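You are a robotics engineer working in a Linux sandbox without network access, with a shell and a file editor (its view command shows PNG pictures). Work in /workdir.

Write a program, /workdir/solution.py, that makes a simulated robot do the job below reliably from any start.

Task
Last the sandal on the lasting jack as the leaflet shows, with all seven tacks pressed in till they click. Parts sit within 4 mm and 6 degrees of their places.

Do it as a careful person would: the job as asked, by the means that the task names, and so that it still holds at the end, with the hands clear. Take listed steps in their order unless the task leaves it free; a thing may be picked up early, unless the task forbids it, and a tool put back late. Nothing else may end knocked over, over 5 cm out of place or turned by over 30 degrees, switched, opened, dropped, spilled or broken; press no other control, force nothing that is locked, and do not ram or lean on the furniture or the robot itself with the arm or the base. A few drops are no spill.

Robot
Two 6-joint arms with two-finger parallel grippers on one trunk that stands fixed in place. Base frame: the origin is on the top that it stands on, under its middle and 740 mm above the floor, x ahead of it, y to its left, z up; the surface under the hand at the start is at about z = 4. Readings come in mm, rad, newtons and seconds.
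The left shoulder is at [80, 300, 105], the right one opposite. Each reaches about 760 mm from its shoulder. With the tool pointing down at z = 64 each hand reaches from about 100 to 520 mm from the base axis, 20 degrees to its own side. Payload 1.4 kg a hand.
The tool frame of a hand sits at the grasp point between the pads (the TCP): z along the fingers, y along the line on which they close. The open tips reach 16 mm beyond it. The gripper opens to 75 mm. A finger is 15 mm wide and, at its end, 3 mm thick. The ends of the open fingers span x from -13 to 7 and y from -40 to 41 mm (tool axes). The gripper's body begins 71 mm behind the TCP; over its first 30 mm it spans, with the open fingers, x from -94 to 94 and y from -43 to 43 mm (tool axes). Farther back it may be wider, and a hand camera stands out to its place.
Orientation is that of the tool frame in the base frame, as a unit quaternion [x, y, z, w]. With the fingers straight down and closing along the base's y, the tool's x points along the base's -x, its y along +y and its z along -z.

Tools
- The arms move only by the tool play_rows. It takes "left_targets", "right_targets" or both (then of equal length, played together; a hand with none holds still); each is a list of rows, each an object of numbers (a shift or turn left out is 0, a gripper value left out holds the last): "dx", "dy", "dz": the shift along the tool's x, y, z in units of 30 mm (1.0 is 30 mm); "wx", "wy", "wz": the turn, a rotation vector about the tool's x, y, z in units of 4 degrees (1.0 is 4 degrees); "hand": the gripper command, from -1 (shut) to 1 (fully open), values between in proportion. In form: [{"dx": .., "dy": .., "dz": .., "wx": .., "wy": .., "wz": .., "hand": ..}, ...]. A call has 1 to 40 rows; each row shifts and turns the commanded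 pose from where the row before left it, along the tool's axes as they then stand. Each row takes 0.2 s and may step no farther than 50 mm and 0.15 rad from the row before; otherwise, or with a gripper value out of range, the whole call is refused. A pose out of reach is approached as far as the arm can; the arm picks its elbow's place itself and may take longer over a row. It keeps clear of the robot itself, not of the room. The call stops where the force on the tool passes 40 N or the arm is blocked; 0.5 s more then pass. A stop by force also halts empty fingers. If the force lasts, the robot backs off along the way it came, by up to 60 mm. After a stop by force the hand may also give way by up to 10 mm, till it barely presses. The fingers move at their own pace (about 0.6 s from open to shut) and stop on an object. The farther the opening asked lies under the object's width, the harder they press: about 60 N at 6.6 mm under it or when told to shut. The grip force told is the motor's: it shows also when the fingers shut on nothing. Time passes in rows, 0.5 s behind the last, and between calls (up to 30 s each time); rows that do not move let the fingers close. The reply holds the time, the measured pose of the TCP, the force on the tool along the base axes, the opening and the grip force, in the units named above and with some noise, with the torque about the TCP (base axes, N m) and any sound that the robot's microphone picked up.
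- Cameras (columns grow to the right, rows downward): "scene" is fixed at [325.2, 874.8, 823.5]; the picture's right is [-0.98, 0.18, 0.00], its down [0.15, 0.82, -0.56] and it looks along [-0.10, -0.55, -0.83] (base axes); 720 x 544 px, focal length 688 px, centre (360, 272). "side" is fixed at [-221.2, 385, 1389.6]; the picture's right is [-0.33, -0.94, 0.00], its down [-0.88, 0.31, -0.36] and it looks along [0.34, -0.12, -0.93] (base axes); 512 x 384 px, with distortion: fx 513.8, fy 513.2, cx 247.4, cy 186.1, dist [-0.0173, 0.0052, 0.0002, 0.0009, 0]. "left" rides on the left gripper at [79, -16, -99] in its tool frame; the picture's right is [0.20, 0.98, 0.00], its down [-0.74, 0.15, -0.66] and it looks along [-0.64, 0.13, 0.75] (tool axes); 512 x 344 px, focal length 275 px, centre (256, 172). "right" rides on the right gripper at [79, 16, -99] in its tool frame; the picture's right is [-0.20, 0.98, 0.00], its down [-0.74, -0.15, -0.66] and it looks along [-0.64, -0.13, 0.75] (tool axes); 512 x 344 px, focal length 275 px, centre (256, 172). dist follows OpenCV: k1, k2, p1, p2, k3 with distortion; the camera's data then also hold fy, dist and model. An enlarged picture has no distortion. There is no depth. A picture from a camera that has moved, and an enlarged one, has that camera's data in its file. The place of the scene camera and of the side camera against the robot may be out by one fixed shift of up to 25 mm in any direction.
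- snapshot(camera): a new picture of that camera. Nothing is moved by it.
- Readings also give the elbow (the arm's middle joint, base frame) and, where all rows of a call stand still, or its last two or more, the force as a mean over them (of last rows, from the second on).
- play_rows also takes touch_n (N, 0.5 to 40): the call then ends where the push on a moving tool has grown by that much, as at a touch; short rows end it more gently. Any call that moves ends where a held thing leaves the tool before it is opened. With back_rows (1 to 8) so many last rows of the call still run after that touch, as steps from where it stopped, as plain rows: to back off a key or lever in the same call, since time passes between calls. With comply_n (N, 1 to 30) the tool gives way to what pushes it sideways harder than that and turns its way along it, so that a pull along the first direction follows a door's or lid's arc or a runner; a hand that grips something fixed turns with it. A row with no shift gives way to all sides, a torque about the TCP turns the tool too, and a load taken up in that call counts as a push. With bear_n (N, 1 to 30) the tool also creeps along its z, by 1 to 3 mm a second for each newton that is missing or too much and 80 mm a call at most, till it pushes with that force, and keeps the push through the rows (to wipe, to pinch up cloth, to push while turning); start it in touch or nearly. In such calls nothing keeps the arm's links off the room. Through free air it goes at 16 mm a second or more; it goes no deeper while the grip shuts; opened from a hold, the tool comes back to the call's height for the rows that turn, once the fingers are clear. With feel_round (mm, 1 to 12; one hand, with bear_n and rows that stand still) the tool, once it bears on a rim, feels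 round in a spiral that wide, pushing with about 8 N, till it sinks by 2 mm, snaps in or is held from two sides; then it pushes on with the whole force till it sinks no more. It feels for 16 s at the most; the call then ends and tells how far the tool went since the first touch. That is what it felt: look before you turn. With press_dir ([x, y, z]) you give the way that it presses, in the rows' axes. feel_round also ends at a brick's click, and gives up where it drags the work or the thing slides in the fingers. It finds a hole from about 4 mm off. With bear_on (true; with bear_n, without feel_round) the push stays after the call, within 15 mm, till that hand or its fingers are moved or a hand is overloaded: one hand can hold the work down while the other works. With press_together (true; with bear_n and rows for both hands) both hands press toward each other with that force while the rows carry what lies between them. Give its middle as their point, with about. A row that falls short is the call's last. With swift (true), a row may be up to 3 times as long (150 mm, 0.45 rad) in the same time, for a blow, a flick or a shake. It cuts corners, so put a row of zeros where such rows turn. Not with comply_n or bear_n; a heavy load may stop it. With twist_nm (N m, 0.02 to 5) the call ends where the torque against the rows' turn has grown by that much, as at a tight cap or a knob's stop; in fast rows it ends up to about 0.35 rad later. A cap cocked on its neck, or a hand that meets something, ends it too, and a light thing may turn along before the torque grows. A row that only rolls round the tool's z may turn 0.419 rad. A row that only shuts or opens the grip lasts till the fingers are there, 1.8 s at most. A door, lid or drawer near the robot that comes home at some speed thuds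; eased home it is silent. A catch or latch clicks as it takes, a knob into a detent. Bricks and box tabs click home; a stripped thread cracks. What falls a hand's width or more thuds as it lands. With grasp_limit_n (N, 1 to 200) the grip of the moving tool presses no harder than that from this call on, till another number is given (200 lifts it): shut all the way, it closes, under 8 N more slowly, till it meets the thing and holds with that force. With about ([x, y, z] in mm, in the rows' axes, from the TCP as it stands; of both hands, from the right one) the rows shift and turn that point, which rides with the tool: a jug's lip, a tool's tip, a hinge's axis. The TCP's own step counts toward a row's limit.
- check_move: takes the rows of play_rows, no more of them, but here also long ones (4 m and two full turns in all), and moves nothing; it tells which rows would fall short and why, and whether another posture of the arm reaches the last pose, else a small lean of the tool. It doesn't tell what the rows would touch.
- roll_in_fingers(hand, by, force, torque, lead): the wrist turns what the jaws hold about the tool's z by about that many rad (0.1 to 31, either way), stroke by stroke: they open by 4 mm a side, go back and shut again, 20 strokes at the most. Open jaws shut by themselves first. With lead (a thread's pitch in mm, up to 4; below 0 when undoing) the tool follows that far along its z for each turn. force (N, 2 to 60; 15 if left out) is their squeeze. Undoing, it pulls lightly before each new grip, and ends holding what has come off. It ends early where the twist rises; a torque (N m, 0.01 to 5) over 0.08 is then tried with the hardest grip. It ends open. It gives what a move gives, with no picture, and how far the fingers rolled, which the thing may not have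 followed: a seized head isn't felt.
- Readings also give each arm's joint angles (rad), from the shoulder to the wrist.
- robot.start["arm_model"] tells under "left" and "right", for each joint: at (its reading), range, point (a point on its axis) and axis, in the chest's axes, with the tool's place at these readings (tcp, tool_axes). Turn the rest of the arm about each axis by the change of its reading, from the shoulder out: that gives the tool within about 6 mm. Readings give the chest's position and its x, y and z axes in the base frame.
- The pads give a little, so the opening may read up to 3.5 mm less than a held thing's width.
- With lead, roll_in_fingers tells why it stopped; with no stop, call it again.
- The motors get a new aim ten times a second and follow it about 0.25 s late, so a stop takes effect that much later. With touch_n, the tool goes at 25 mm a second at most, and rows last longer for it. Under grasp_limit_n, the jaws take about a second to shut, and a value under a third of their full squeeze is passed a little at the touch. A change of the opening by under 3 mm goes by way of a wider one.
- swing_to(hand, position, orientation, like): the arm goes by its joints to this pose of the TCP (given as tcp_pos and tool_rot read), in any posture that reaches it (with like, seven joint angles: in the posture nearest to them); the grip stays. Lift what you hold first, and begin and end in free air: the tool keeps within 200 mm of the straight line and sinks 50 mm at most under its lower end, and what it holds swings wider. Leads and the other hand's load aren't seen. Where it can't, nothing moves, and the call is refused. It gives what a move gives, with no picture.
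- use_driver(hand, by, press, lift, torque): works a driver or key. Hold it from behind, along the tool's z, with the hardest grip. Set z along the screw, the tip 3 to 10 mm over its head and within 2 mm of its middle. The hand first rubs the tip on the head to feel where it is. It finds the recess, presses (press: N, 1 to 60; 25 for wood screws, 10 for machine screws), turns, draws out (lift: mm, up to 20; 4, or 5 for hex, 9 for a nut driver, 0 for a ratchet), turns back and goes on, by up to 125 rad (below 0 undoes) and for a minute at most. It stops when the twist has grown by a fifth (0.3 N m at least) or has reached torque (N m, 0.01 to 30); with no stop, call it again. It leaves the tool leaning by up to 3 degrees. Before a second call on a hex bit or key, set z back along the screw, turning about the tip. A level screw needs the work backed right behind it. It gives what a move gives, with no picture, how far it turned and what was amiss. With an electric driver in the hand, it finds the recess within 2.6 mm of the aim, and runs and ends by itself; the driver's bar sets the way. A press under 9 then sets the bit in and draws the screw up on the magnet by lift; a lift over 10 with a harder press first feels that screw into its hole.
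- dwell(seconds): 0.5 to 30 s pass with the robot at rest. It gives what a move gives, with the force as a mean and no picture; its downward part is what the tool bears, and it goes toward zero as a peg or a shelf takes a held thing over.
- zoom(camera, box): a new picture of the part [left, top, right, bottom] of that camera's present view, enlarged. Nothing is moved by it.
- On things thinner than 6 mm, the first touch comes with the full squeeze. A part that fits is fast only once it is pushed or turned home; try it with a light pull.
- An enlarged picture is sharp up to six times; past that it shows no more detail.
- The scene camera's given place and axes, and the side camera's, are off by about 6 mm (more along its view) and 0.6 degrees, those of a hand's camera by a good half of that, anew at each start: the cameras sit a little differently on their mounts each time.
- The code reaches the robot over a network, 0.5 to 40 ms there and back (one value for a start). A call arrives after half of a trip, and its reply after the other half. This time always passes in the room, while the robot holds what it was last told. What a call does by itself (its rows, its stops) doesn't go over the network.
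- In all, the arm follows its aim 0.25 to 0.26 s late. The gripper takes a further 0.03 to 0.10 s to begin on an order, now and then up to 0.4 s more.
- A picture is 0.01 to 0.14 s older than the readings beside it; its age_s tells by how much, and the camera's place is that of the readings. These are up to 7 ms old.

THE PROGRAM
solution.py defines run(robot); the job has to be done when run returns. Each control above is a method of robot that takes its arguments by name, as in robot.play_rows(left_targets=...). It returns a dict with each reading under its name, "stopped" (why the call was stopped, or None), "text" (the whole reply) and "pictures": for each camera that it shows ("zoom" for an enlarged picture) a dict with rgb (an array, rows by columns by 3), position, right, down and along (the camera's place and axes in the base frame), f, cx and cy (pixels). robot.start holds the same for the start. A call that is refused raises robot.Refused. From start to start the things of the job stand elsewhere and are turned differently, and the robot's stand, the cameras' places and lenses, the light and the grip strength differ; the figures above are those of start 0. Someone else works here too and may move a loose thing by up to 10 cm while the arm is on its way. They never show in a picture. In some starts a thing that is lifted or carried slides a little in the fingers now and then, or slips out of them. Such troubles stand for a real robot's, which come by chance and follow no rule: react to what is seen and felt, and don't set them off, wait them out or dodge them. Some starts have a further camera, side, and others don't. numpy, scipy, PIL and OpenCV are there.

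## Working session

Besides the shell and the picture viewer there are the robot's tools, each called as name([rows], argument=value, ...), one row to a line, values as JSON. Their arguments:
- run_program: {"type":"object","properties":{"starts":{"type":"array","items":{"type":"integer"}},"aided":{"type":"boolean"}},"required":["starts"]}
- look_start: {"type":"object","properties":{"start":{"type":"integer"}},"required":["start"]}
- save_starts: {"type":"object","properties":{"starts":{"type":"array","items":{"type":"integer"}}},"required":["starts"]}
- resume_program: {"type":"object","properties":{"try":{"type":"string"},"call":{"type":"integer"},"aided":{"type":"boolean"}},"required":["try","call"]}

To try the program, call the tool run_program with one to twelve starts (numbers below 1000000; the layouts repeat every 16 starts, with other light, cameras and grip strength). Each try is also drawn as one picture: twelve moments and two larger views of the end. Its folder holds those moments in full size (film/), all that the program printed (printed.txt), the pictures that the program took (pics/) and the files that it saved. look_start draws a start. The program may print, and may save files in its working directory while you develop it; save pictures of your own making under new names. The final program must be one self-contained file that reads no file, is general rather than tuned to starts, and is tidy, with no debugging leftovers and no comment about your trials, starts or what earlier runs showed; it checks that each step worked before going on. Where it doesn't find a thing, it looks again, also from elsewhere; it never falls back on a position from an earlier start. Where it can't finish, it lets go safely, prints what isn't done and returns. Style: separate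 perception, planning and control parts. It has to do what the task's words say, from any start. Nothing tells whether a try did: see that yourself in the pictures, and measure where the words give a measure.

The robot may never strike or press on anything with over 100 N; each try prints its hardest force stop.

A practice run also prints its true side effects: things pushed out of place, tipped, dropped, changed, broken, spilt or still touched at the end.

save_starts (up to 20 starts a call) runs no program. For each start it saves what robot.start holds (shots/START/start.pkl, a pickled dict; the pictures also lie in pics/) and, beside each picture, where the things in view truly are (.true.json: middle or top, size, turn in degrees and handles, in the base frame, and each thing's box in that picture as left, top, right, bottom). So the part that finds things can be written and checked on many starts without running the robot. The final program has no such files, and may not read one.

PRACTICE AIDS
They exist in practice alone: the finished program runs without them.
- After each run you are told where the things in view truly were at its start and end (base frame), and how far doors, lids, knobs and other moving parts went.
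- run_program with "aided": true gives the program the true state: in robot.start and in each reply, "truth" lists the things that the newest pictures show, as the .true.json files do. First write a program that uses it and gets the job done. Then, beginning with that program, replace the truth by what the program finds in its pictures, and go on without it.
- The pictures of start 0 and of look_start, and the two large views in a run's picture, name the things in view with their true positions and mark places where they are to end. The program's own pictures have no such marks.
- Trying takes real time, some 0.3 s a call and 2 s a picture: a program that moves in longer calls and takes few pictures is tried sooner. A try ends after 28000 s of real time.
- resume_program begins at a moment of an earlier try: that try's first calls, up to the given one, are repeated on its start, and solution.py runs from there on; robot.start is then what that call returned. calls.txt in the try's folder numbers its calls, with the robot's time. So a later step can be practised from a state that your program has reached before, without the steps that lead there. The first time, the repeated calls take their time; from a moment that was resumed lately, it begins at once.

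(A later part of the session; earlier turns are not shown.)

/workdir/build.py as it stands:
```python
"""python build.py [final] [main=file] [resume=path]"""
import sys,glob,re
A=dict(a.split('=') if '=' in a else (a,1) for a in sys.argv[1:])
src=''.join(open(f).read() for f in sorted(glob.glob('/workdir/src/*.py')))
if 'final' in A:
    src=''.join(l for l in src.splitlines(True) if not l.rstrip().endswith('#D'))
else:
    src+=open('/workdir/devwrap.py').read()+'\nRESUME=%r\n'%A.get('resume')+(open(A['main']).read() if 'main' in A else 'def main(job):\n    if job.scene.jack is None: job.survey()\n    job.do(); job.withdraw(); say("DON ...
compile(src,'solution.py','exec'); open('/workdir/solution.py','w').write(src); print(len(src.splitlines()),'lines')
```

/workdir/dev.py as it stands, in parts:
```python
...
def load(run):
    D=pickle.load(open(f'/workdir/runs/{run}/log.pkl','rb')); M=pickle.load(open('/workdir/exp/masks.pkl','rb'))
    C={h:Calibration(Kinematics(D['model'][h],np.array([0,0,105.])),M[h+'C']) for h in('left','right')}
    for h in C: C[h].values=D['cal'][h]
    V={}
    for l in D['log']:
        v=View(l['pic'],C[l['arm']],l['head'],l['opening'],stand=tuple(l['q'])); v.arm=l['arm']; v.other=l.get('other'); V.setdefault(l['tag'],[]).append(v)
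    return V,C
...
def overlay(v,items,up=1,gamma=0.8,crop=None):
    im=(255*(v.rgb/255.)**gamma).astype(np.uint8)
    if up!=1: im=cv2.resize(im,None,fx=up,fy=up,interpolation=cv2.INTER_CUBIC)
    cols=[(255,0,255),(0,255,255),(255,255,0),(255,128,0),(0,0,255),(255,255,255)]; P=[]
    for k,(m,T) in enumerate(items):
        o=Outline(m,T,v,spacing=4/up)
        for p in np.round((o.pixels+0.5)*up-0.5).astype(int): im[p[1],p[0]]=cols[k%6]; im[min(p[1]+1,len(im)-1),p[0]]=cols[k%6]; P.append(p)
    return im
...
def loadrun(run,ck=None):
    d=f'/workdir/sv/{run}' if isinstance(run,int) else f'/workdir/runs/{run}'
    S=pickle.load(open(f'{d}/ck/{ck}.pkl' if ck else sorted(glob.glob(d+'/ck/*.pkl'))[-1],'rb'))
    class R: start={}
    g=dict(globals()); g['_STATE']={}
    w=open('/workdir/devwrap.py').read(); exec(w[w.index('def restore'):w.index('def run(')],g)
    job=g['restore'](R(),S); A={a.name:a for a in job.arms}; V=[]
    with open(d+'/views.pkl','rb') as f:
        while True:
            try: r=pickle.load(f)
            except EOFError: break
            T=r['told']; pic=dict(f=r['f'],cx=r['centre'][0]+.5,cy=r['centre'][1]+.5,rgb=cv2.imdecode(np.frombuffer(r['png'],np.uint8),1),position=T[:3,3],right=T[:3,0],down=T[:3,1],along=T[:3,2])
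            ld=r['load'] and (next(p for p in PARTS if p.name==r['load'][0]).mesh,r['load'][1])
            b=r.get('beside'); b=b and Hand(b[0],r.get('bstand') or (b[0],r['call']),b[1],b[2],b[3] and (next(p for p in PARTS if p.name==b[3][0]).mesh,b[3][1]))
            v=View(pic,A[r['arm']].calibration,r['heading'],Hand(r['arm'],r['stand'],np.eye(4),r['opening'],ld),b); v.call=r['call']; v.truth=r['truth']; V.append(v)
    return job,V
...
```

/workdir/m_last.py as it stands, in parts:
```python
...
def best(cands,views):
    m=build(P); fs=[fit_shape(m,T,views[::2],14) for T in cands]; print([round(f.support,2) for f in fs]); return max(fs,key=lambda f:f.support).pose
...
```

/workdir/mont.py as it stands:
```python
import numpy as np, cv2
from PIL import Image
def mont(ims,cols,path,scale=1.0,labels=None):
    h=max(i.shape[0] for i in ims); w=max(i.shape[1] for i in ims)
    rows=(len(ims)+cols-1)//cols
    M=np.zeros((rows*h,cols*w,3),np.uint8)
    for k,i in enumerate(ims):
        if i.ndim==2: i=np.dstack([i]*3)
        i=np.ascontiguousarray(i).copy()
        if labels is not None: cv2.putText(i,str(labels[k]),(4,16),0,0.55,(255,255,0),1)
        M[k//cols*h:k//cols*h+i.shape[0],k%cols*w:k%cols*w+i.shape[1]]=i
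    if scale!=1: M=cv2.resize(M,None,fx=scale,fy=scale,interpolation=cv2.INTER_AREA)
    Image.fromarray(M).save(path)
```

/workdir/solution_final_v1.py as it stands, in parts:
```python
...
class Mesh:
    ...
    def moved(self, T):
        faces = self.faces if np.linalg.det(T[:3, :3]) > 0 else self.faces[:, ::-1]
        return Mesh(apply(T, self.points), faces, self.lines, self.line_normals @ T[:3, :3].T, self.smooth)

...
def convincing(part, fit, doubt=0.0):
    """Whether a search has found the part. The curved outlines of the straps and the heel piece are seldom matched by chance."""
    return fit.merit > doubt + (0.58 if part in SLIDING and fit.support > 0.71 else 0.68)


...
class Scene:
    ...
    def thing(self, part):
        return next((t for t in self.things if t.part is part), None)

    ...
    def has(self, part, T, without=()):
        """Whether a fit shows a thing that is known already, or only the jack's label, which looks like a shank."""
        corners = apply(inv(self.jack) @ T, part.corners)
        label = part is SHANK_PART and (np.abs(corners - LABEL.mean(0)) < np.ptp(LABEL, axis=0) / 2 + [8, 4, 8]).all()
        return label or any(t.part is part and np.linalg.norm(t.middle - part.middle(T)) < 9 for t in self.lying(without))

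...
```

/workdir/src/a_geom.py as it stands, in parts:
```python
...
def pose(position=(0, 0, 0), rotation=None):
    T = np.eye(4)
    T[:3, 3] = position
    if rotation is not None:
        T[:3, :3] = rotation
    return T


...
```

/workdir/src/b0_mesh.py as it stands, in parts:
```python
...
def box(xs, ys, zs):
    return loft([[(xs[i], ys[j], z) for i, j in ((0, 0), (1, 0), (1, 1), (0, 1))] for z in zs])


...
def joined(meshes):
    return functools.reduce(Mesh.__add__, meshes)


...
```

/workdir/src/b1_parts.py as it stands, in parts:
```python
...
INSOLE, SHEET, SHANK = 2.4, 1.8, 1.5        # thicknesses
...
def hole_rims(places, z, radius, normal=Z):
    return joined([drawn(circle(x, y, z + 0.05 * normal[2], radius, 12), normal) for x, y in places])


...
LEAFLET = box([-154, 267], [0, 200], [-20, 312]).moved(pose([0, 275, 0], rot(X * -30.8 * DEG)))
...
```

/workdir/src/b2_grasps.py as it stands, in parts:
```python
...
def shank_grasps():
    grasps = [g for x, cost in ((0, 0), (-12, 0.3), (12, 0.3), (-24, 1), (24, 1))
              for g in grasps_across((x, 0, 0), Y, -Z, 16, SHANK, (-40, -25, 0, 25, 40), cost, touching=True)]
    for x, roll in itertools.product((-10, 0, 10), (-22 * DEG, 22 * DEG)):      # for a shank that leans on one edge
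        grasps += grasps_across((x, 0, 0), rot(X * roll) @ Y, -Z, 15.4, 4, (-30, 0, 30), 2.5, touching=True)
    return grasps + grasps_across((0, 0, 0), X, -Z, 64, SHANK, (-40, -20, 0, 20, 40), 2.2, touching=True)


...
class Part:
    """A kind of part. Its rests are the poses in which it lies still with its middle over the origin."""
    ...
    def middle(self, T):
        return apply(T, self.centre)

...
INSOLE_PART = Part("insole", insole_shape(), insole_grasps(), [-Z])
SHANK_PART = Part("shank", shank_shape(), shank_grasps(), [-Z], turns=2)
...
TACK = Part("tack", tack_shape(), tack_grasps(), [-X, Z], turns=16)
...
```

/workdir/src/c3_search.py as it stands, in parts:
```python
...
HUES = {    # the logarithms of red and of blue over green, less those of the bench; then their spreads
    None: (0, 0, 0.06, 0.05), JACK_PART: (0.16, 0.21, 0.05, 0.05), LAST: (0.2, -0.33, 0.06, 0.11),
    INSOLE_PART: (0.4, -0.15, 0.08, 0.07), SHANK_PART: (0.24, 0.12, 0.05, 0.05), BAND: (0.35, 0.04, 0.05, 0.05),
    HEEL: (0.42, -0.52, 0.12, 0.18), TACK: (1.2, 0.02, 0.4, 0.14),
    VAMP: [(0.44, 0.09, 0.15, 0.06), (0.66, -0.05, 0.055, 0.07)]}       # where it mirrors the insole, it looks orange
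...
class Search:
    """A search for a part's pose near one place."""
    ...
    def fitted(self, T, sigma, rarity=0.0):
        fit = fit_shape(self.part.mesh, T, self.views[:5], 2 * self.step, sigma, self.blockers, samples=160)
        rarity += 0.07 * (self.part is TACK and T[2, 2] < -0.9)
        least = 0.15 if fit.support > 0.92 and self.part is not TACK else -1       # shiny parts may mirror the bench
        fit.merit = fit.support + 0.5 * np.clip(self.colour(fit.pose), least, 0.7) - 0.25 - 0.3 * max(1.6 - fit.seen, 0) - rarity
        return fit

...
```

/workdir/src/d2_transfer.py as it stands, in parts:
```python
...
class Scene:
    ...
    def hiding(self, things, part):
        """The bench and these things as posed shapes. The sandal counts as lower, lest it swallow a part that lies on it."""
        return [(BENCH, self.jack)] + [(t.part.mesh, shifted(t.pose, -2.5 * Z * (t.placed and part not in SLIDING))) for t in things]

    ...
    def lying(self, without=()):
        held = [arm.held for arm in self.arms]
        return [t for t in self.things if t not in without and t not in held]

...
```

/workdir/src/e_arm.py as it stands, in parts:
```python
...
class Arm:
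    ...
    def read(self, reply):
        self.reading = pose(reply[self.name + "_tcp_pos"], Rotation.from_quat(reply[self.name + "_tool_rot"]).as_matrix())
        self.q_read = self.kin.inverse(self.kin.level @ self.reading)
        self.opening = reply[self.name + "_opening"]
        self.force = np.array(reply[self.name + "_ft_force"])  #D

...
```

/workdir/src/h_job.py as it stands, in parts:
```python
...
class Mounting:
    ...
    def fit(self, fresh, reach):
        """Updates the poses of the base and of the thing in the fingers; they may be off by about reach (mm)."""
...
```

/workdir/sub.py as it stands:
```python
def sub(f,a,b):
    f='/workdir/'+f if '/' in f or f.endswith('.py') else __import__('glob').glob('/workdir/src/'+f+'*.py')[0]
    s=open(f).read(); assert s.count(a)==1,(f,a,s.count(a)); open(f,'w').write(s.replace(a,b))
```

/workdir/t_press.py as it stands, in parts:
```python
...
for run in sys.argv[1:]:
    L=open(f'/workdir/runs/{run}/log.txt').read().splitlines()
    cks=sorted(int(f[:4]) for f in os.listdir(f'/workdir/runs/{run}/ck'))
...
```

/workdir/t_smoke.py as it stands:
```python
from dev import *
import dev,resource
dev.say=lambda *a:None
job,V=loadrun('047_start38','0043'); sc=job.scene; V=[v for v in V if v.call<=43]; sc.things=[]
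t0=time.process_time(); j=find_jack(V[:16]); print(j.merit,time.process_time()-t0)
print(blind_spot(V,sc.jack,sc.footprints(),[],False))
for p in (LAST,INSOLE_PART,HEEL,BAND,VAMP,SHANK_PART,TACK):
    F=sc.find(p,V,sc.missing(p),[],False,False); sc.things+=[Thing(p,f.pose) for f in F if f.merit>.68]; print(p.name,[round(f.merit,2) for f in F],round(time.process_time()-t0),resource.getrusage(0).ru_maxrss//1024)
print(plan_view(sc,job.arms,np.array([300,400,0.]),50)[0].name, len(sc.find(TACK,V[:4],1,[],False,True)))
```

```bash
cd /workdir && cat > t_ridge.py <<'E'
import sys
from dev import *
cv2.setNumThreads(1)
holes=[(-22,0),(22,0)]
plain=Part("shank", joined([box([-32,32],[-8,8],[-SHANK,0]),hole_rims(holes,0,2.55),hole_rims(holes,-SHANK,2.55,-Z)]), shank_grasps(), [-Z], turns=2)
ridged=SHANK_PART; HUES[plain]=HUES[ridged]
import dev
runs=[d.split('/')[1] for d in sorted(glob.glob('runs/05[0-6]_*/views.pkl'))][int(sys.argv[1])::2]
os.makedirs('/tmp/rg',exist_ok=True)
for run in runs:
    ev=[re.match(r'\s*(\d+).*examined shank \[(.*?)\] \[(.*?)\] (\S+) (\S+)',l) for l in open(f'runs/{run}/log.txt')]
    ev=[e for e in ev if e][:7]
    if not ev: continue
    cks=sorted(os.path.basename(p)[:-4] for p in glob.glob(f'runs/{run}/ck/*.pkl')); have=None
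    for e in ev:
        call=int(e[1]); ck=next((c for c in cks if int(c)>=call),cks[-1])
        try:
            if ck!=have: job,V=loadrun(run,ck); have=ck
            vs=[v for v in V if v.call<=call][-2:]; m=np.array(e[3].split(),float)
            bl=job.scene.hiding([t for t in job.scene.lying() if t.part not in (TACK,ridged)],ridged)
            S=Search(ridged,m,vs,[(LEAFLET,job.scene.jack)],bl); f=S.best()
            S.part=plain; g=max((S.fitted(f.pose,s,r) for s,r in (((10,10,3,.02,.02,.3),0 if f.pose[2,2]>.99 else .04),((10,10,10,.3,.3,.3),.04))),key=lambda x:x.merit)
            print(run,call,ridged.middle(f.pose).round(),'log',e[4],e[5],'ridge %.2f %.2f plain %.2f %.2f'%(f.support,f.merit,g.support,g.merit),flush=True)
            cv2.imwrite('/tmp/rg/%.2f_%.2f_%s_%d.jpg'%(max(g.merit,0),f.merit,run,call),overlay(S.views[0],[(plain.mesh,g.pose)])[...,::-1])
        except Exception as x: print(run,call,'ERR',repr(x)[:80],flush=True)
E
export OMP_NUM_THREADS=1 OPENBLAS_NUM_THREADS=1; (timeout 560 python t_ridge.py 0 > /tmp/r0.txt 2>&1 & timeout 560 python t_ridge.py 1 > /tmp/r1.txt 2>&1; wait); wc -l /tmp/r[01].txt; tail -qn2 /tmp/r[01].txt; grep -c ERR /tmp/r[01].txt; cat /tmp/r[01].txt | grep plain | awk '{printf "%s/%s\n",$NF,$(NF-3)}' | sort -n | tr '\n' ' '
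```

```text
  60 /tmp/r0.txt
  39 /tmp/r1.txt
  99 total
056_start110 199 [13. 36. 37.] log 0.27 0.31 ridge 0.21 0.31 plain 0.21 0.30
056_start110 211 [  98. -314.   87.] log 0.4 0.46 ridge 0.41 0.47 plain 0.50 0.56
056_start107 50 [395. 152.  13.] log 0.94 0.88 ridge 0.94 0.85 plain 0.99 0.90
056_start111 54 [ 396. -141.   14.] log 0.96 0.75 ridge 0.96 0.71 plain 1.00 0.70
/tmp/r0.txt:0
/tmp/r1.txt:0
-0.11/-0.15 -0.01/0.12 0.03/0.35 0.12/0.09 0.16/0.14 0.20/0.21 0.22/0.23 0.23/0.26 0.23/0.37 0.24/0.23 0.25/0.31 0.27/0.37 0.28/0.26 0.29/0.32 0.30/0.30 0.30/0.31 0.30/0.33 0.30/0.36 0.32/0.24 0.32/0.31 0.32/0.33 0.35/0.28 0.35/0.35 0.35/0.37 0.36/0.29 0.36/0.30 0.37/0.37 0.38/0.37 0.40/0.46 0.42/0.34 0.42/0.41 0.42/0.46 0.43/0.35 0.43/0.44 0.44/0.39 0.45/0.31 0.45/0.36 0.45/0.40 0.45/0.46 0.46/0.41 0.49/0.38 0.49/0.38 0.51/0.48 0.55/0.52 0.56/0.31 0.56/0.47 0.57/0.48 0.58/0.39 0.58/0.55 0.60/0.57 0.61/0.60 0.62/0.55 0.63/0.58 0.63/0.61 0.65/0.63 0.67/0.61 0.68/0.59 0.70/0.71 0.72/0.65 0.73/0.63 0.73/0.64 0.74/0.62 0.74/0.72 0.77/0.69 0.78/0.68 0.81/0.72 0.81/0.72 0.82/0.84 0.83/0.72 0.84/0.82 0.85/0.77 0.87/0.86 0.88/0.70 0.88/0.88 0.89/0.83 0.89/0.87 0.89/0.88 0.90/0.79 0.90/0.82 0.90/0.84 0.90/0.85 0.90/0.89 0.91/0.87 0.91/0.91 0.92/0.85 0.93/0.90 0.94/0.87 0.94/0.91 0.95/0.92 0.95/0.92 0.95/0.93 0.96/0.95 0.96/0.95 0.97/0.89 0.97/0.90 0.97/0.90 0.97/0.91 0.97/0.93 0.99/0.96 
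```

```bash
cd /workdir && python - <<'E'
import glob,cv2,numpy as np
fs=[f for f in sorted(glob.glob('/tmp/rg/*.jpg')) if 0.55<=float(f.split('/')[-1][:4])<=0.82]
ims=[cv2.putText(cv2.resize(cv2.imread(f),(256,172),interpolation=cv2.INTER_AREA),f.split('/')[-1][:-4].replace('start',''),(2,12),0,0.45,(0,255,255),1) for f in fs]
while len(ims)%5: ims.append(ims[0]*0)
cv2.imwrite('/tmp/a.png',np.vstack([np.hstack(ims[i:i+5]) for i in range(0,len(ims),5)]))
E
```

```text
(no output)
```

View /tmp/a.png

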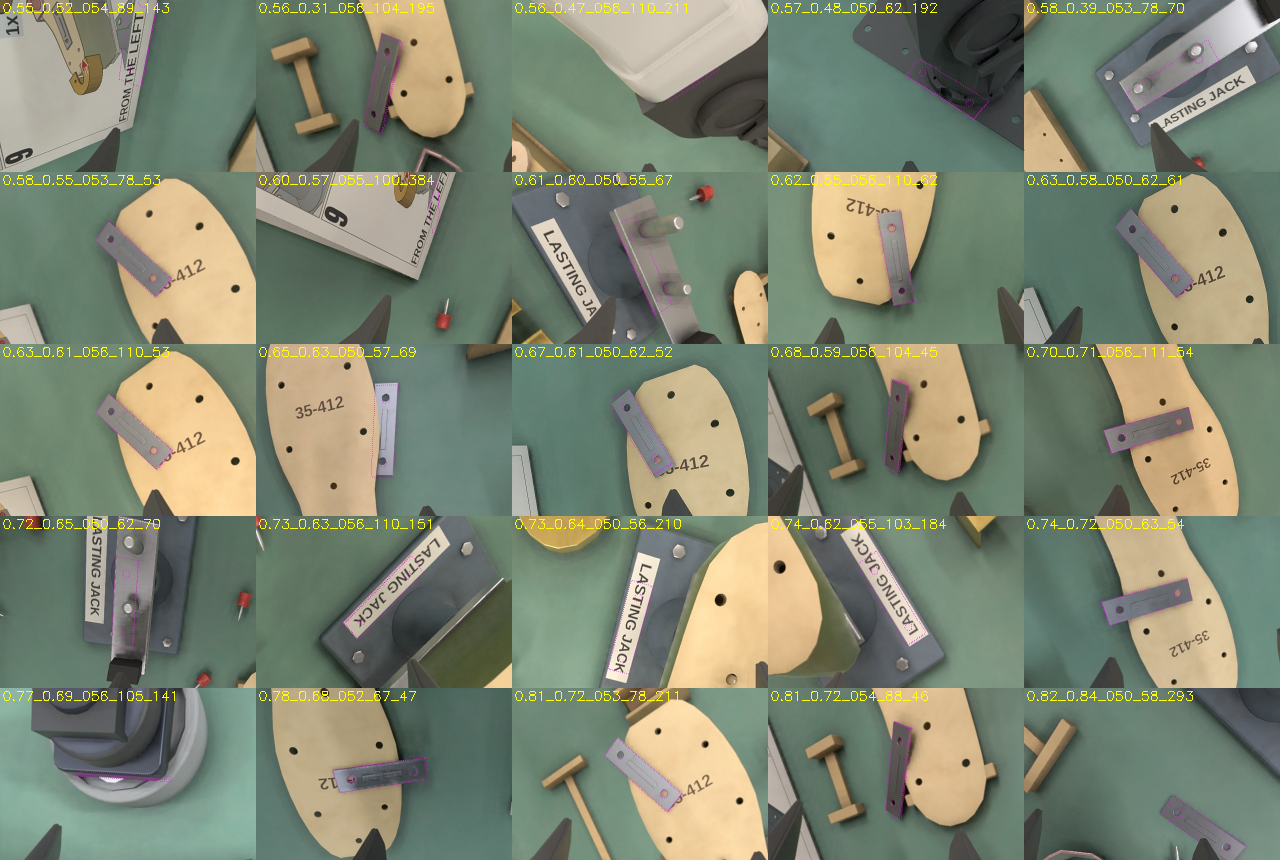

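```bash
cd /workdir && python - <<'E'
from dev import *
rows=[re.match(r'(\S+) (\d+) \[(.*?)\] log (\S+) (\S+) ridge (\S+) (\S+)',l) for f in('/tmp/r0.txt','/tmp/r1.txt') for l in open(f)]
ims=[]
for r in rows:
    run,call=r[1],int(r[2]); cks=sorted(os.path.basename(p)[:-4] for p in glob.glob(f'runs/{run}/ck/*.pkl'))
    ck=next((c for c in cks if int(c)>=call),cks[-1])
    S=pickle.load(open(f'runs/{run}/ck/{ck}.pkl','rb'))
    class R: start={}
    g=dict(globals()); g['_STATE']={}; w=open('devwrap.py').read(); exec(w[w.index('def restore'):w.index('def run(')],g)
    job=g['restore'](R(),S); m=np.array(r[3].split(),float)
    for t in job.scene.things:
        if t.part is INSOLE_PART:
            d=np.linalg.norm(t.cloud-m,axis=1).min()
            if d<45: print(run,call,'placed' if t.placed else 'loose','d %.0f'%d,m,'log',r[4],r[5],'now',r[6],r[7])
E
grep -h "STEP\|TROUBLE\|TEXT\|LAY\|ASIDE\|PICK\|RAKE\|examined\|refit shank\|shut shank\|in hand shank" runs/056_start110/log.txt | awk '$1<420' | cut -c1-110; sed -n 1,100p src/d2_*.py
```

```text
050_start58 46 loose d 3 [ 420. -241.   15.] log 1.0 0.9 now 1.00 0.91
050_start58 203 loose d 11 [ 412. -257.   12.] log 0.9 0.79 now 0.90 0.82
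050_start62 52 loose d 5 [ 448. -216.   10.] log 0.99 0.59 now 0.98 0.61
050_start62 61 loose d 2 [ 445. -214.   13.] log 1.0 0.58 now 1.00 0.58
052_start77 49 loose d 3 [ 401. -105.   16.] log 0.96 0.96 now 0.95 0.96
053_start78 53 loose d 3 [ 445. -214.   13.] log 0.96 0.57 now 0.95 0.55
053_start78 211 placed d 2 [ 310. -103.  136.] log 0.81 0.73 now 0.82 0.72
054_start95 46 loose d 0 [ 397. -141.   15.] log 0.99 0.95 now 0.99 0.93
055_start106 46 loose d 2 [ 420. -241.   15.] log 0.97 0.95 now 0.97 0.95
055_start106 236 loose d 3 [ 414. -245.   17.] log 0.94 0.88 now 0.94 0.87
055_start106 256 loose d 2 [ 400. -245.   15.] log 0.95 0.91 now 0.95 0.90
055_start106 275 loose d 4 [ 393. -243.   16.] log 0.96 0.94 now 0.95 0.95
055_start99 46 loose d 2 [ 441. -192.   15.] log 0.91 0.82 now 0.92 0.83
056_start110 53 loose d 3 [ 444. -213.   14.] log 0.98 0.6 now 0.98 0.61
056_start110 62 loose d 1 [ 446. -216.   17.] log 0.92 0.6 now 0.90 0.55
056_start110 189 placed d 7 [300. -93. 135.] log 1.0 0.47 now 0.97 0.46
050_start57 69 loose d 13 [364. -74.  -1.] log 0.88 0.63 now 0.88 0.63
050_start63 54 loose d 2 [ 395. -140.   15.] log 0.89 0.71 now 0.89 0.72
052_start67 47 loose d 2 [ 442. -192.   16.] log 0.93 0.69 now 0.94 0.68
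053_start74 46 loose d 1 [ 419. -242.   16.] log 0.99 0.87 now 0.99 0.88
054_start88 46 loose d 9 [443. -85.  11.] log 0.78 0.73 now 0.79 0.72
055_start109 69 loose d 2 [ 401. -103.   16.] log 0.93 0.91 now 0.94 0.92
056_start104 45 loose d 6 [442. -84.  12.] log 0.69 0.65 now 0.69 0.59
056_start104 195 loose d 6 [442. -82.  13.] log 0.57 0.5 now 0.45 0.31
056_start111 54 loose d 2 [ 396. -141.   14.] log 0.96 0.75 now 0.96 0.71
  36   57s cpu 14| STEP last None 0
  49  114s cpu 27|   examined vamp strap [  89. -169.   11.] [  92. -167.   11.] 0.83 0.74
  53  124s cpu 31|   examined shank [ 447. -216.   14.] [ 444. -213.   14.] 0.98 0.6
  62  158s cpu 42|   examined shank [ 446. -214.   14.] [ 447. -216.   16.] 0.92 0.6
  66  168s cpu 45| STEP last None 0
  66  168s cpu 47| SET ASIDE toe band
  66  168s cpu 48| PICK toe band right width 22.0 open 46.0 cost 0.00+0.04 [ 0.07  0.32 -0.94]
  76  185s cpu 48| LAY toe band [ 175.46 -100.45   32.71]
  84  196s cpu 49| STEP last None 0
  85  200s cpu 49| PICK last left width 51.9 open 75.0 cost 0.00+0.74 [ 0.06 -0.6  -0.8 ]
 117  242s cpu 52| STEP insole None 0
 118  246s cpu 52| PICK insole left width 53.3 open 75.0 cost 0.00+0.29 [ 0.09 -0.5  -0.86]
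 146  284s cpu 55| STEP shank None 0
 151  296s cpu 57|   examined shank [247.  20.   7.] [244.  21.  10.] 0.68 0.64
 151  296s cpu 57| TROUBLE no hand can get at the shank
 155  306s cpu 57| STEP shank None 1
 181  372s cpu 65|   examined shank [ 583. -234.   37.] [ 556. -193.   19.] 0.45 0.4
 189  386s cpu 70|   examined shank [305. -92. 135.] [299. -93. 135.] 1.0 0.47
 199  417s cpu 76|   examined shank [48. 24. 36.] [25. 52. 28.] 0.27 0.31
 211  451s cpu 83|   examined shank [ 113. -366.   61.] [  97. -314.   86.] 0.4 0.46
 226  499s cpu 96|   examined shank [299. -95. 139.] [298. -96. 139.] 0.97 0.47
 237  529s cpu106|   examined shank [ 86. 231.   3.] [ 86. 233.   2.] 0.32 0.35
 241  537s cpu107| TROUBLE no shank is to be seen
 245  546s cpu107| STEP shank None 1
 269  608s cpu111|   examined shank [ 118. -313.   36.] [ 106. -327.   33.] 0.3 0.28
 275  626s cpu115| STEP shank None 1
 279  638s cpu118|   examined shank [ 575. -234.   29.] [ 574. -233.   31.] 0.31 0.25
 279  638s cpu118| TROUBLE no hand can get at the shank
 283  644s cpu118| STEP shank None 2
 312  720s cpu126|   examined shank [ 123. -355.   26.] [ 108. -349.   30.] 0.26 0.31
 320  733s cpu130|   examined shank [297. -90. 137.] [298. -94. 136.] 0.93 0.57
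 328  758s cpu135|   examined shank [235.  48.  17.] [242.  50.  10.] 0.49 0.49
 354  852s cpu162|   examined shank [38. 14. 38.] [47. 19. 46.] 0.23 0.31
 359  871s cpu163| TROUBLE no shank is to be seen
 363  877s cpu163| STEP shank None 2
 385  932s cpu168|   examined shank [ 347. -112.   53.] [ 293. -103.   84.] 0.8 0.17
 396  971s cpu173|   examined shank [ 612. -251.   13.] [ 591. -232.   29.] 0.2 0.15
 400  981s cpu175| STEP shank None 2
 401  987s cpu175| PICK shank left width 16.0 open 40.0 cost 0.41+1.32 [ 0.23 -0.59 -0.77]
 403  991s cpu175|   refit shank 0.81 0.77 [-1.8  0.3 -0.3] [-0.9 -1.5 -0.3] [-0.1 -0.7 -0.3]
 405  993s cpu175|   refit shank 0.81 1.62 [ 0.5 -0.4  0.3] [0.5 0.2 0.3] [ 0.9  0.1 -0. ]
 409  998s cpu175|   shut shank 15.0 22.4 for 16.0 [-2.8  1.4  1.7] [ 0.6 -0.9 -0.1]
 411 1000s cpu175|   in hand shank 0.82 0.85 [ 1.2 -0.1 -0.2] [ 0.7  0.3 -1.1]


# ======================================================================
# Planning: which hand takes a thing how, and where it changes its hold
# ======================================================================

class Thing:
    def __init__(self, part, T, placed=False):
        self.part, self.pose, self.placed = part, T, placed
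        self.missed = []    # the poses of the grasps that have failed on it
        self.asides = self.fetches = 0      # how often it was to be set aside, and to be fetched

    @property
    def middle(self):
        return self.part.middle(self.pose)

    @property
    def lowest(self):
        return apply(self.pose, self.part.corners)[:, 2].min()

    @property
    def leaning(self):
        if self.part is TACK:
            return 0.2 < abs(self.pose[2, 2]) < 0.95
        return all(abs(np.dot(rest[2, :3], self.pose[2, :3])) < 0.995 for rest in self.part.rests)

    @property
    def cloud(self):
        return apply(self.pose, self.part.cloud)

    @property
    def light(self):
        """Whether a finger may brush it."""
        return not self.placed and self.part is not LAST

    def lies_on(self, other):
        """Whether it lies on a larger thing, or leans on it."""
        points, under = self.cloud[::3], other.cloud
        away, nearest = cKDTree(under).query(points, distance_upper_bound=4)
        near = np.isfinite(away)
        raised = self.middle[2] > other.lowest or self.part in (VAMP, BAND)
        return self.part.radius < other.part.radius and raised and near.any() and (points[near, 2] - under[nearest[near], 2]).max() > 0


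def tack_place(hole):
    return pose([*hole, TAB_TOP if hole[1] else INSOLE])


class Scene:
    """What is known of the bench."""

    def __init__(self, arms):
        self.arms, self.jack, self.things, self.lost = arms, None, [], []
        self.trunk = robot_shape(arms)
        self.robot = [(self.trunk.surface(9), 5.0)]

    def thing(self, part):
        return next((t for t in self.things if t.part is part), None)

    def loose(self, part):
        return [t for t in self.things if t.part is part and not t.placed]

    def lose(self, thing):
        self.things.remove(thing)
        self.lost.append(thing)

    def tack_at(self, hole):
        """The tack that stands in a hole."""
        place = self.thing(LAST).pose @ tack_place(hole)
        return next((t for t in self.lying() if t.part is TACK and t.pose[2, 2] > 0.95 and gap(t.pose, place)[0] < 8), None)

    def has(self, part, T, without=()):
        """Whether a fit shows a thing that is known already, or only the jack's label, which looks like a shank."""
        corners = apply(inv(self.jack) @ T, part.corners)
        label = part is SHANK_PART and (np.abs(corners - LABEL.mean(0)) < np.ptp(LABEL, axis=0) / 2 + [8, 4, 8]).all()
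        return label or any(t.part is part and np.linalg.norm(t.middle - part.middle(T)) < 9 for t in self.lying(without))

    def with_only(self, things):
        scene = copy.copy(self)
        scene.things = list(things)
        return scene

    def assembly(self, without=()):
        """The last with all that is on it, as one shape in the last's frame."""
        last = self.thing(LAST)
        return joined([t.part.mesh.moved(inv(last.pose) @ t.pose) for t in self.things if t.placed and t not in without])

    def base_for(self, thing):
        """The shape that a thing is put on, and its pose."""
        return (JACK, self.jack) if thing.part is LAST else (self.assembly([thing]), self.thing(LAST).pose)

    def move_assembly(self, T):
        change = T @ inv(self.thing(LAST).pose)
        for thing in self.lying():
            if thing.placed or thing.lowest > 70:
                thing.pose = change @ thing.pose

    def may_bear(self, part, T):
        """Whether what a part is put on, the jack or the last on it, can have this pose."""
        return np.less(gap(T @ LAST_ON_JACK if part is LAST else T, self.jack @ LAST_ON_JACK), (11, 4.5 * DEG)).all()
```

```bash
cd /workdir && cp -r src src_v1 && grep -n "\.has(" src/*.py | cut -c1-140; grep -n -B1 -A26 "def take_bearings" src/h_job.py | cut -c1-150; python - <<'E'
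from sub import sub
sub('d2_', '''    def with_only(self, things):''', '''    def lacks(self, part, fit, without=(), doubt=0.0):
        """Whether a search has found a further part. The shank mirrors the light; on the insole, its edges suffice to know it by."""
        insole = self.thing(INSOLE_PART)
        on_insole = part is SHANK_PART and insole and np.linalg.norm(insole.cloud - part.middle(fit.pose), axis=1).min() < 15
        found = convincing(part, fit, doubt) or on_insole and fit.support > 0.66 and fit.merit > 0.45
        return found and not self.has(part, fit.pose, without)

    def with_only(self, things):''')
sub('f_', 'if convincing(part, fit, doubt) and not self.scene.has(part, fit.pose):', 'if self.scene.lacks(part, fit, doubt=doubt):')
sub('g_', 'if convincing(thing.part, fit) and not self.scene.has(thing.part, fit.pose, [thing]):', 'if self.scene.lacks(thing.part, fit, [thing]):')
sub('h_', '''            for arm in self.arms:
                arm.thudded = False
''', '''            for arm in self.arms:
                if arm.thudded:
                    print(f"A thud was heard while the {arm.name} arm moved.")
                arm.thudded = False
''')
sub('h_', '''                setbacks += [trouble] * (3''', '''                print(f"Setback: {trouble}.")
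                setbacks += [trouble] * (3''')
E
grep -n "thudded" src/*.py | cut -c1-140; python t_smoke.py 2>&1 | tail -4; python build.py
```

```text
src/f_look.py:125:            if convincing(part, fit, doubt) and not self.scene.has(part, fit.pose):
src/g_hands.py:23:        if convincing(thing.part, fit) and not self.scene.has(thing.part, fit.pose, [thing]):
451-
452:    def take_bearings(self, setbacks):
453-        """After a setback, or if something was heard to fall, puts the hands in order and checks the sandal."""
454-        if setbacks or any(arm.thudded for arm in self.arms):
455-            self.recover(afresh=setbacks > 1)
456-            for arm in self.arms:
457-                arm.thudded = False
458-            if any(thing.placed for thing in self.scene.things):
459-                self.audit()
460-
461-    def do(self):
462-        """Works through the steps. After a setback a step is tried again."""
463-        setbacks = []
464-        while self.steps_left() and max(len(setbacks), self.tries[self.steps_left()[0]]) < self.MOST_TRIES:
465-            try:
466-                self.take_bearings(len(setbacks))
467-                self.do_step(*self.steps_left()[0])
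468-                if not self.steps_left():
469-                    self.audit()
470-                setbacks = []
471-            except Exception as trouble:
472-                say("TROUBLE", trouble if isinstance(trouble, Trouble) else "BUG " + __import__("traceback").format_exc())  #D
473-                setbacks += [trouble] * (3 if isinstance(trouble, Unseen) else 1)
474-            checkpoint(self, "after step")  #D
475-        if self.steps_left():
476-            raise setbacks[-1] if setbacks else Trouble("a part does not come to its place")
477-
478-    def withdraw(self):
src/e_arm.py:47:        self.snapped = self.thudded = False     # what has been heard while this arm moved
src/e_arm.py:132:            self.thudded |= "thud" in heard
src/g_hands.py:235:            if any(arm.thudded for arm in self.arms):
src/h_job.py:454:        if setbacks or any(arm.thudded for arm in self.arms):
src/h_job.py:457:                if arm.thudded:
src/h_job.py:459:                arm.thudded = False
vamp strap [np.float64(0.84)] 19 296
shank [np.float64(0.84)] 20 299
tack [np.float64(1.02), np.float64(1.02), np.float64(1.01), np.float64(0.99), np.float64(0.95), np.float64(0.83), np.float64(0.82)] 23 299
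left 1
3655 lines
```

run_program(starts=[110,104,78,62,56,57])

```text
start 110: the program ran to its end; ended at 1317 s after 825 calls; force stops 0; side effects: none; picture: runs/059_start110/film.png
truly, at the start (base frame, mm): flat-soled last middle [485.0, 58.0, 27.0], turned -85.0 degrees; punched insole middle [413.0, -143.0, 15.0], turned -90.0 degrees; short shank middle [436.0, -221.0, 18.0], turned 112.0 degrees; pink vamp strap middle [81.0, -166.0, 12.0], turned 94.0 degrees; glitter toe band middle [322.0, -133.0, 16.0], turned -51.0 degrees; gold heel piece middle [132.0, 68.0, 14.0], turned -3.0 degrees; lasting tack middle [328.0, 258.0, 6.0], turned 78.0 degrees; lasting tack middle [89.0, -48.0, 6.0], turned -45.0 degrees; lasting tack middle [137.0, 229.0, 6.0], turned 16.0 degrees; lasting tack middle [188.0, 66.0, 6.0], turned 1.0 degrees; lasting tack middle [372.0, 23.0, 6.0], turned 176.0 degrees; lasting tack middle [344.0, -60.0, 6.0], turned 146.0 degrees; lasting tack middle [149.0, -16.0, 6.0], turned -112.0 degrees; jewel stud middle [438.0, -394.0, 22.0], turned 0.0 degrees; bent shank middle [258.0, -372.0, 35.0], turned 0.0 degrees; tall silver strap middle [470.0, -462.0, 34.0], turned 0.0 degrees
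truly, at the end (base frame, mm): flat-soled last middle [278.0, -28.0, 103.0], turned -90.0 degrees; punched insole middle [278.0, -28.0, 137.0], turned -90.0 degrees; short shank middle [278.0, -1.0, 140.0], turned 90.0 degrees; pink vamp strap middle [277.0, -55.0, 114.0], turned -90.0 degrees; glitter toe band middle [278.0, -101.0, 122.0], turned -90.0 degrees; gold heel piece middle [277.0, 63.0, 126.0], turned -92.0 degrees; lasting tack middle [262.0, 51.0, 140.0], turned 62.0 degrees; lasting tack middle [303.0, -100.0, 139.0], turned 170.0 degrees; lasting tack middle [279.0, -126.0, 137.0], turned 171.0 degrees; lasting tack middle [255.0, -100.0, 140.0], turned 83.0 degrees; lasting tack middle [305.0, -55.0, 139.0], turned 142.0 degrees; lasting tack middle [251.0, -55.0, 140.0], turned 9.0 degrees; lasting tack middle [294.0, 51.0, 140.0], turned 10.0 degrees; tall silver strap middle [470.0, -462.0, 34.0], turned 0.0 degrees; padded heel pin middle [498.0, -546.0, 33.0], turned 0.0 degrees; left footbed middle [311.0, -454.0, 33.0], turned 0.0 degrees
Setback: the shank is not where it was.
Setback: the left arm cannot reach that far.
Setback: the left arm was stopped: stopped in row 19 (left hand): the held thing left the tool; the commanded pose is now the measured one.
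DONE

start 104: the program ran to its end; ended at 2241 s after 1099 calls; force stops 0; side effects: none; picture: runs/059_start104/film.png
truly, at the start (base frame, mm): flat-soled last middle [470.0, 287.0, 27.0], turned 4.0 degrees; punched insole middle [413.0, -143.0, 15.0], turned -90.0 degrees; short shank middle [444.0, -75.0, 14.0], turned 54.0 degrees; pink vamp strap middle [317.0, -123.0, 12.0], turned 158.0 degrees; glitter toe band middle [124.0, -33.0, 16.0], turned -111.0 degrees; gold heel piece middle [175.0, 88.0, 14.0], turned 71.0 degrees; lasting tack middle [377.0, 219.0, 6.0], turned -88.0 degrees; lasting tack middle [376.0, 91.0, 6.0], turned 20.0 degrees; lasting tack middle [488.0, 50.0, 6.0], turned -4.0 degrees; lasting tack middle [193.0, 16.0, 6.0], turned -10.0 degrees; lasting tack middle [76.0, 110.0, 6.0], turned 57.0 degrees; lasting tack middle [360.0, 33.0, 6.0], turned 72.0 degrees; lasting tack middle [192.0, -76.0, 6.0], turned -169.0 degrees; jewel stud middle [438.0, -394.0, 22.0], turned 0.0 degrees; bent shank middle [258.0, -372.0, 35.0], turned 0.0 degrees; tall silver strap middle [470.0, -462.0, 34.0], turned 0.0 degrees
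truly, at the end (base frame, mm): flat-soled last middle [278.0, -28.0, 103.0], turned -90.0 degrees; punched insole middle [278.0, -27.0, 137.0], turned -90.0 degrees; short shank middle [278.0, -1.0, 140.0], turned 90.0 degrees; pink vamp strap middle [277.0, -54.0, 114.0], turned -90.0 degrees; glitter toe band middle [277.0, -100.0, 122.0], turned -90.0 degrees; gold heel piece middle [279.0, 64.0, 126.0], turned -90.0 degrees; lasting tack middle [294.0, 51.0, 140.0], turned -35.0 degrees; lasting tack middle [250.0, -55.0, 139.0], turned 172.0 degrees; lasting tack middle [253.0, -100.0, 139.0], turned 89.0 degrees; lasting tack middle [277.0, -126.0, 137.0], turned -167.0 degrees; lasting tack middle [304.0, -55.0, 139.0], turned 52.0 degrees; lasting tack middle [262.0, 51.0, 140.0], turned 142.0 degrees; lasting tack middle [301.0, -100.0, 139.0], turned 88.0 degrees; tall silver strap middle [470.0, -462.0, 34.0], turned 0.0 degrees; padded heel pin middle [498.0, -546.0, 33.0], turned 0.0 degrees; jewel stud middle [438.0, -394.0, 22.0], turned 0.0 degrees
Setback: the vamp strap is not where it was.
Setback: the tack is not where it was.
Setback: the vamp strap is not where it was.
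Setback: no vamp strap is to be seen.
Setback: no vamp strap is to be seen.
Setback: no vamp strap is to be seen.
DONE

start 78: the program ran to its end; ended at 1244 s after 797 calls; force stops 0; side effects: none; picture: runs/059_start78/film.png
truly, at the start (base frame, mm): flat-soled last middle [485.0, 58.0, 27.0], turned -85.0 degrees; punched insole middle [413.0, -143.0, 15.0], turned -90.0 degrees; short shank middle [436.0, -221.0, 18.0], turned 112.0 degrees; pink vamp strap middle [81.0, -166.0, 12.0], turned 94.0 degrees; glitter toe band middle [322.0, -133.0, 16.0], turned -51.0 degrees; gold heel piece middle [132.0, 68.0, 14.0], turned -3.0 degrees; lasting tack middle [328.0, 258.0, 6.0], turned 78.0 degrees; lasting tack middle [89.0, -48.0, 6.0], turned -45.0 degrees; lasting tack middle [137.0, 229.0, 6.0], turned 16.0 degrees; lasting tack middle [188.0, 66.0, 6.0], turned 1.0 degrees; lasting tack middle [372.0, 23.0, 6.0], turned 176.0 degrees; lasting tack middle [344.0, -60.0, 6.0], turned 146.0 degrees; lasting tack middle [149.0, -16.0, 6.0], turned -112.0 degrees; jewel stud middle [438.0, -394.0, 22.0], turned 0.0 degrees; bent shank middle [258.0, -372.0, 35.0], turned 0.0 degrees; tall silver strap middle [470.0, -462.0, 34.0], turned 0.0 degrees
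truly, at the end (base frame, mm): flat-soled last middle [278.0, -28.0, 103.0], turned -90.0 degrees; punched insole middle [278.0, -28.0, 137.0], turned -90.0 degrees; short shank middle [278.0, -1.0, 140.0], turned 90.0 degrees; pink vamp strap middle [279.0, -56.0, 114.0], turned -90.0 degrees; glitter toe band middle [279.0, -101.0, 122.0], turned -90.0 degrees; gold heel piece middle [278.0, 63.0, 126.0], turned -90.0 degrees; lasting tack middle [262.0, 51.0, 140.0], turned 74.0 degrees; lasting tack middle [254.0, -100.0, 139.0], turned 76.0 degrees; lasting tack middle [302.0, -100.0, 139.0], turned -178.0 degrees; lasting tack middle [294.0, 51.0, 140.0], turned 146.0 degrees; lasting tack middle [305.0, -55.0, 139.0], turned -17.0 degrees; lasting tack middle [251.0, -55.0, 139.0], turned 3.0 degrees; lasting tack middle [277.0, -126.0, 137.0], turned 169.0 degrees; tall silver strap middle [470.0, -462.0, 34.0], turned 0.0 degrees; left footbed middle [311.0, -454.0, 33.0], turned 0.0 degrees; padded heel pin middle [498.0, -546.0, 33.0], turned 0.0 degrees
Setback: the shank is not where it was.
DONE

start 62: the program ran to its end; ended at 1395 s after 846 calls; force stops 0; side effects: none; picture: runs/059_start62/film.png
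truly, at the start (base frame, mm): flat-soled last middle [485.0, 58.0, 27.0], turned -85.0 degrees; punched insole middle [413.0, -143.0, 15.0], turned -90.0 degrees; short shank middle [436.0, -221.0, 18.0], turned 112.0 degrees; pink vamp strap middle [81.0, -166.0, 12.0], turned 94.0 degrees; glitter toe band middle [322.0, -133.0, 16.0], turned -51.0 degrees; gold heel piece middle [132.0, 68.0, 14.0], turned -3.0 degrees; lasting tack middle [328.0, 258.0, 6.0], turned 78.0 degrees; lasting tack middle [89.0, -48.0, 6.0], turned -45.0 degrees; lasting tack middle [137.0, 229.0, 6.0], turned 16.0 degrees; lasting tack middle [188.0, 66.0, 6.0], turned 1.0 degrees; lasting tack middle [372.0, 23.0, 6.0], turned 176.0 degrees; lasting tack middle [344.0, -60.0, 6.0], turned 146.0 degrees; lasting tack middle [149.0, -16.0, 6.0], turned -112.0 degrees; jewel stud middle [438.0, -394.0, 22.0], turned 0.0 degrees; bent shank middle [258.0, -372.0, 35.0], turned 0.0 degrees; tall silver strap middle [470.0, -462.0, 34.0], turned 0.0 degrees
truly, at the end (base frame, mm): flat-soled last middle [279.0, -28.0, 103.0], turned -89.0 degrees; punched insole middle [279.0, -28.0, 137.0], turned -89.0 degrees; short shank middle [279.0, -1.0, 140.0], turned 91.0 degrees; pink vamp strap middle [279.0, -54.0, 114.0], turned -89.0 degrees; glitter toe band middle [280.0, -100.0, 122.0], turned -90.0 degrees; gold heel piece middle [277.0, 64.0, 126.0], turned -89.0 degrees; lasting tack middle [256.0, -100.0, 139.0], turned 44.0 degrees; lasting tack middle [262.0, 51.0, 140.0], turned 82.0 degrees; lasting tack middle [304.0, -100.0, 139.0], turned 168.0 degrees; lasting tack middle [280.0, -126.0, 137.0], turned -154.0 degrees; lasting tack middle [253.0, -55.0, 140.0],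 turned 81.0 degrees; lasting tack middle [307.0, -55.0, 139.0], turned 85.0 degrees; lasting tack middle [294.0, 51.0, 140.0], turned -12.0 degrees; tall silver strap middle [470.0, -462.0, 34.0], turned 0.0 degrees; padded heel pin middle [498.0, -546.0, 33.0], turned 0.0 degrees; left footbed middle [311.0, -454.0, 33.0], turned 0.0 degrees
Setback: the left arm was stopped: stopped in row 8 (left hand): the held thing left the tool; the commanded pose is now the measured one.
A thud was heard while the left arm moved.
Setback: the insole is not held as it should be.
Setback: the shank is not where it was.
Setback: the tack is not where it was.
Setback: the tack is not held as it should be.
DONE

start 56: the program ran to its end; ended at 1392 s after 857 calls; force stops 0; side effects: none; picture: runs/059_start56/film.png
truly, at the start (base frame, mm): flat-soled last middle [470.0, 287.0, 27.0], turned 4.0 degrees; punched insole middle [413.0, -143.0, 15.0], turned -90.0 degrees; short shank middle [444.0, -75.0, 14.0], turned 54.0 degrees; pink vamp strap middle [317.0, -123.0, 12.0], turned 158.0 degrees; glitter toe band middle [124.0, -33.0, 16.0], turned -111.0 degrees; gold heel piece middle [175.0, 88.0, 14.0], turned 71.0 degrees; lasting tack middle [377.0, 219.0, 6.0], turned -88.0 degrees; lasting tack middle [376.0, 91.0, 6.0], turned 20.0 degrees; lasting tack middle [488.0, 50.0, 6.0], turned -4.0 degrees; lasting tack middle [193.0, 16.0, 6.0], turned -10.0 degrees; lasting tack middle [76.0, 110.0, 6.0], turned 57.0 degrees; lasting tack middle [360.0, 33.0, 6.0], turned 72.0 degrees; lasting tack middle [192.0, -76.0, 6.0], turned -169.0 degrees; jewel stud middle [438.0, -394.0, 22.0], turned 0.0 degrees; bent shank middle [258.0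, -372.0, 35.0], turned 0.0 degrees; tall silver strap middle [470.0, -462.0, 34.0], turned 0.0 degrees
truly, at the end (base frame, mm): flat-soled last middle [278.0, -28.0, 103.0], turned -90.0 degrees; punched insole middle [278.0, -28.0, 137.0], turned -90.0 degrees; short shank middle [277.0, -1.0, 140.0], turned 90.0 degrees; pink vamp strap middle [278.0, -56.0, 114.0], turned -90.0 degrees; glitter toe band middle [278.0, -100.0, 122.0], turned -90.0 degrees; gold heel piece middle [279.0, 63.0, 126.0], turned -90.0 degrees; lasting tack middle [262.0, 51.0, 140.0], turned 76.0 degrees; lasting tack middle [250.0, -55.0, 139.0], turned 166.0 degrees; lasting tack middle [277.0, -126.0, 137.0], turned 147.0 degrees; lasting tack middle [294.0, 51.0, 140.0], turned 66.0 degrees; lasting tack middle [304.0, -55.0, 139.0], turned -163.0 degrees; lasting tack middle [301.0, -100.0, 139.0], turned 147.0 degrees; lasting tack middle [253.0, -100.0, 139.0], turned 111.0 degrees; tall silver strap middle [470.0, -462.0, 34.0], turned 0.0 degrees; padded heel pin middle [498.0, -546.0, 33.0], turned 0.0 degrees; jewel stud middle [438.0, -394.0, 22.0], turned 0.0 degrees
Setback: the tack is not held as it should be.
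DONE

start 57: the program ran to its end; ended at 2016 s after 768 calls; force stops 0; side effects: none; picture: runs/059_start57/film.png
truly, at the start (base frame, mm): flat-soled last middle [423.0, 227.0, 56.0], turned -90.0 degrees; punched insole middle [413.0, -43.0, 15.0], turned -90.0 degrees; short shank middle [373.0, -71.0, 1.0], turned 77.0 degrees; pink vamp strap middle [201.0, -121.0, 12.0], turned 7.0 degrees; glitter toe band middle [235.0, -21.0, 16.0], turned -65.0 degrees; gold heel piece middle [286.0, 378.0, 14.0], turned 179.0 degrees; lasting tack middle [494.0, 205.0, 6.0], turned -92.0 degrees; lasting tack middle [212.0, 385.0, 6.0], turned 151.0 degrees; lasting tack middle [342.0, 404.0, 6.0], turned -155.0 degrees; lasting tack middle [182.0, 82.0, 6.0], turned -39.0 degrees; lasting tack middle [93.0, 86.0, 6.0], turned -135.0 degrees; lasting tack middle [127.0, 411.0, 6.0], turned 20.0 degrees; lasting tack middle [136.0, 154.0, 6.0], turned -107.0 degrees; jewel stud middle [438.0, -294.0, 22.0], turned 0.0 degrees; tall silver strap middle [470.0, -362.0, 34.0], turned 0.0 degrees; left footbed middle [311.0, -354.0, 33.0], turned 0.0 degrees
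truly, at the end (base frame, mm): flat-soled last middle [278.0, 72.0, 103.0], turned -90.0 degrees; punched insole middle [278.0, 72.0, 137.0], turned -89.0 degrees; short shank middle [377.0, -5.0, 1.0], turned 138.0 degrees; pink vamp strap middle [201.0, -121.0, 12.0], turned 7.0 degrees; glitter toe band middle [235.0, -21.0, 16.0], turned -65.0 degrees; gold heel piece middle [286.0, 378.0, 14.0], turned 179.0 degrees; lasting tack middle [494.0, 205.0, 6.0], turned -92.0 degrees; lasting tack middle [212.0, 385.0, 6.0], turned 151.0 degrees; lasting tack middle [342.0, 404.0, 6.0], turned -155.0 degrees; lasting tack middle [182.0, 82.0, 6.0], turned -39.0 degrees; lasting tack middle [93.0, 86.0, 6.0], turned -135.0 degrees; lasting tack middle [127.0, 411.0, 6.0], turned 20.0 degrees; lasting tack middle [136.0, 154.0, 6.0], turned -107.0 degrees; left slotted sole middle [311.0, -465.0, 33.0], turned 0.0 degrees; heel tip middle [495.0, -590.0, 13.0], turned 0.0 degrees; left footbed middle [311.0, -354.0, 33.0], turned 0.0 degrees
Setback: the left arm was stopped: stopped in row 9 (left hand): the held thing left the tool; the commanded pose is now the measured one.
Setback: no shank is to be seen.
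Setback: no hand can get at the shank.
Setback: no shank is to be seen.
Setback: no shank is to be seen.
Setback: the left arm finds no free route.
Setback: no shank is to be seen.
Setback: no shank is to be seen.
GAVE UP no shank is to be seen
```

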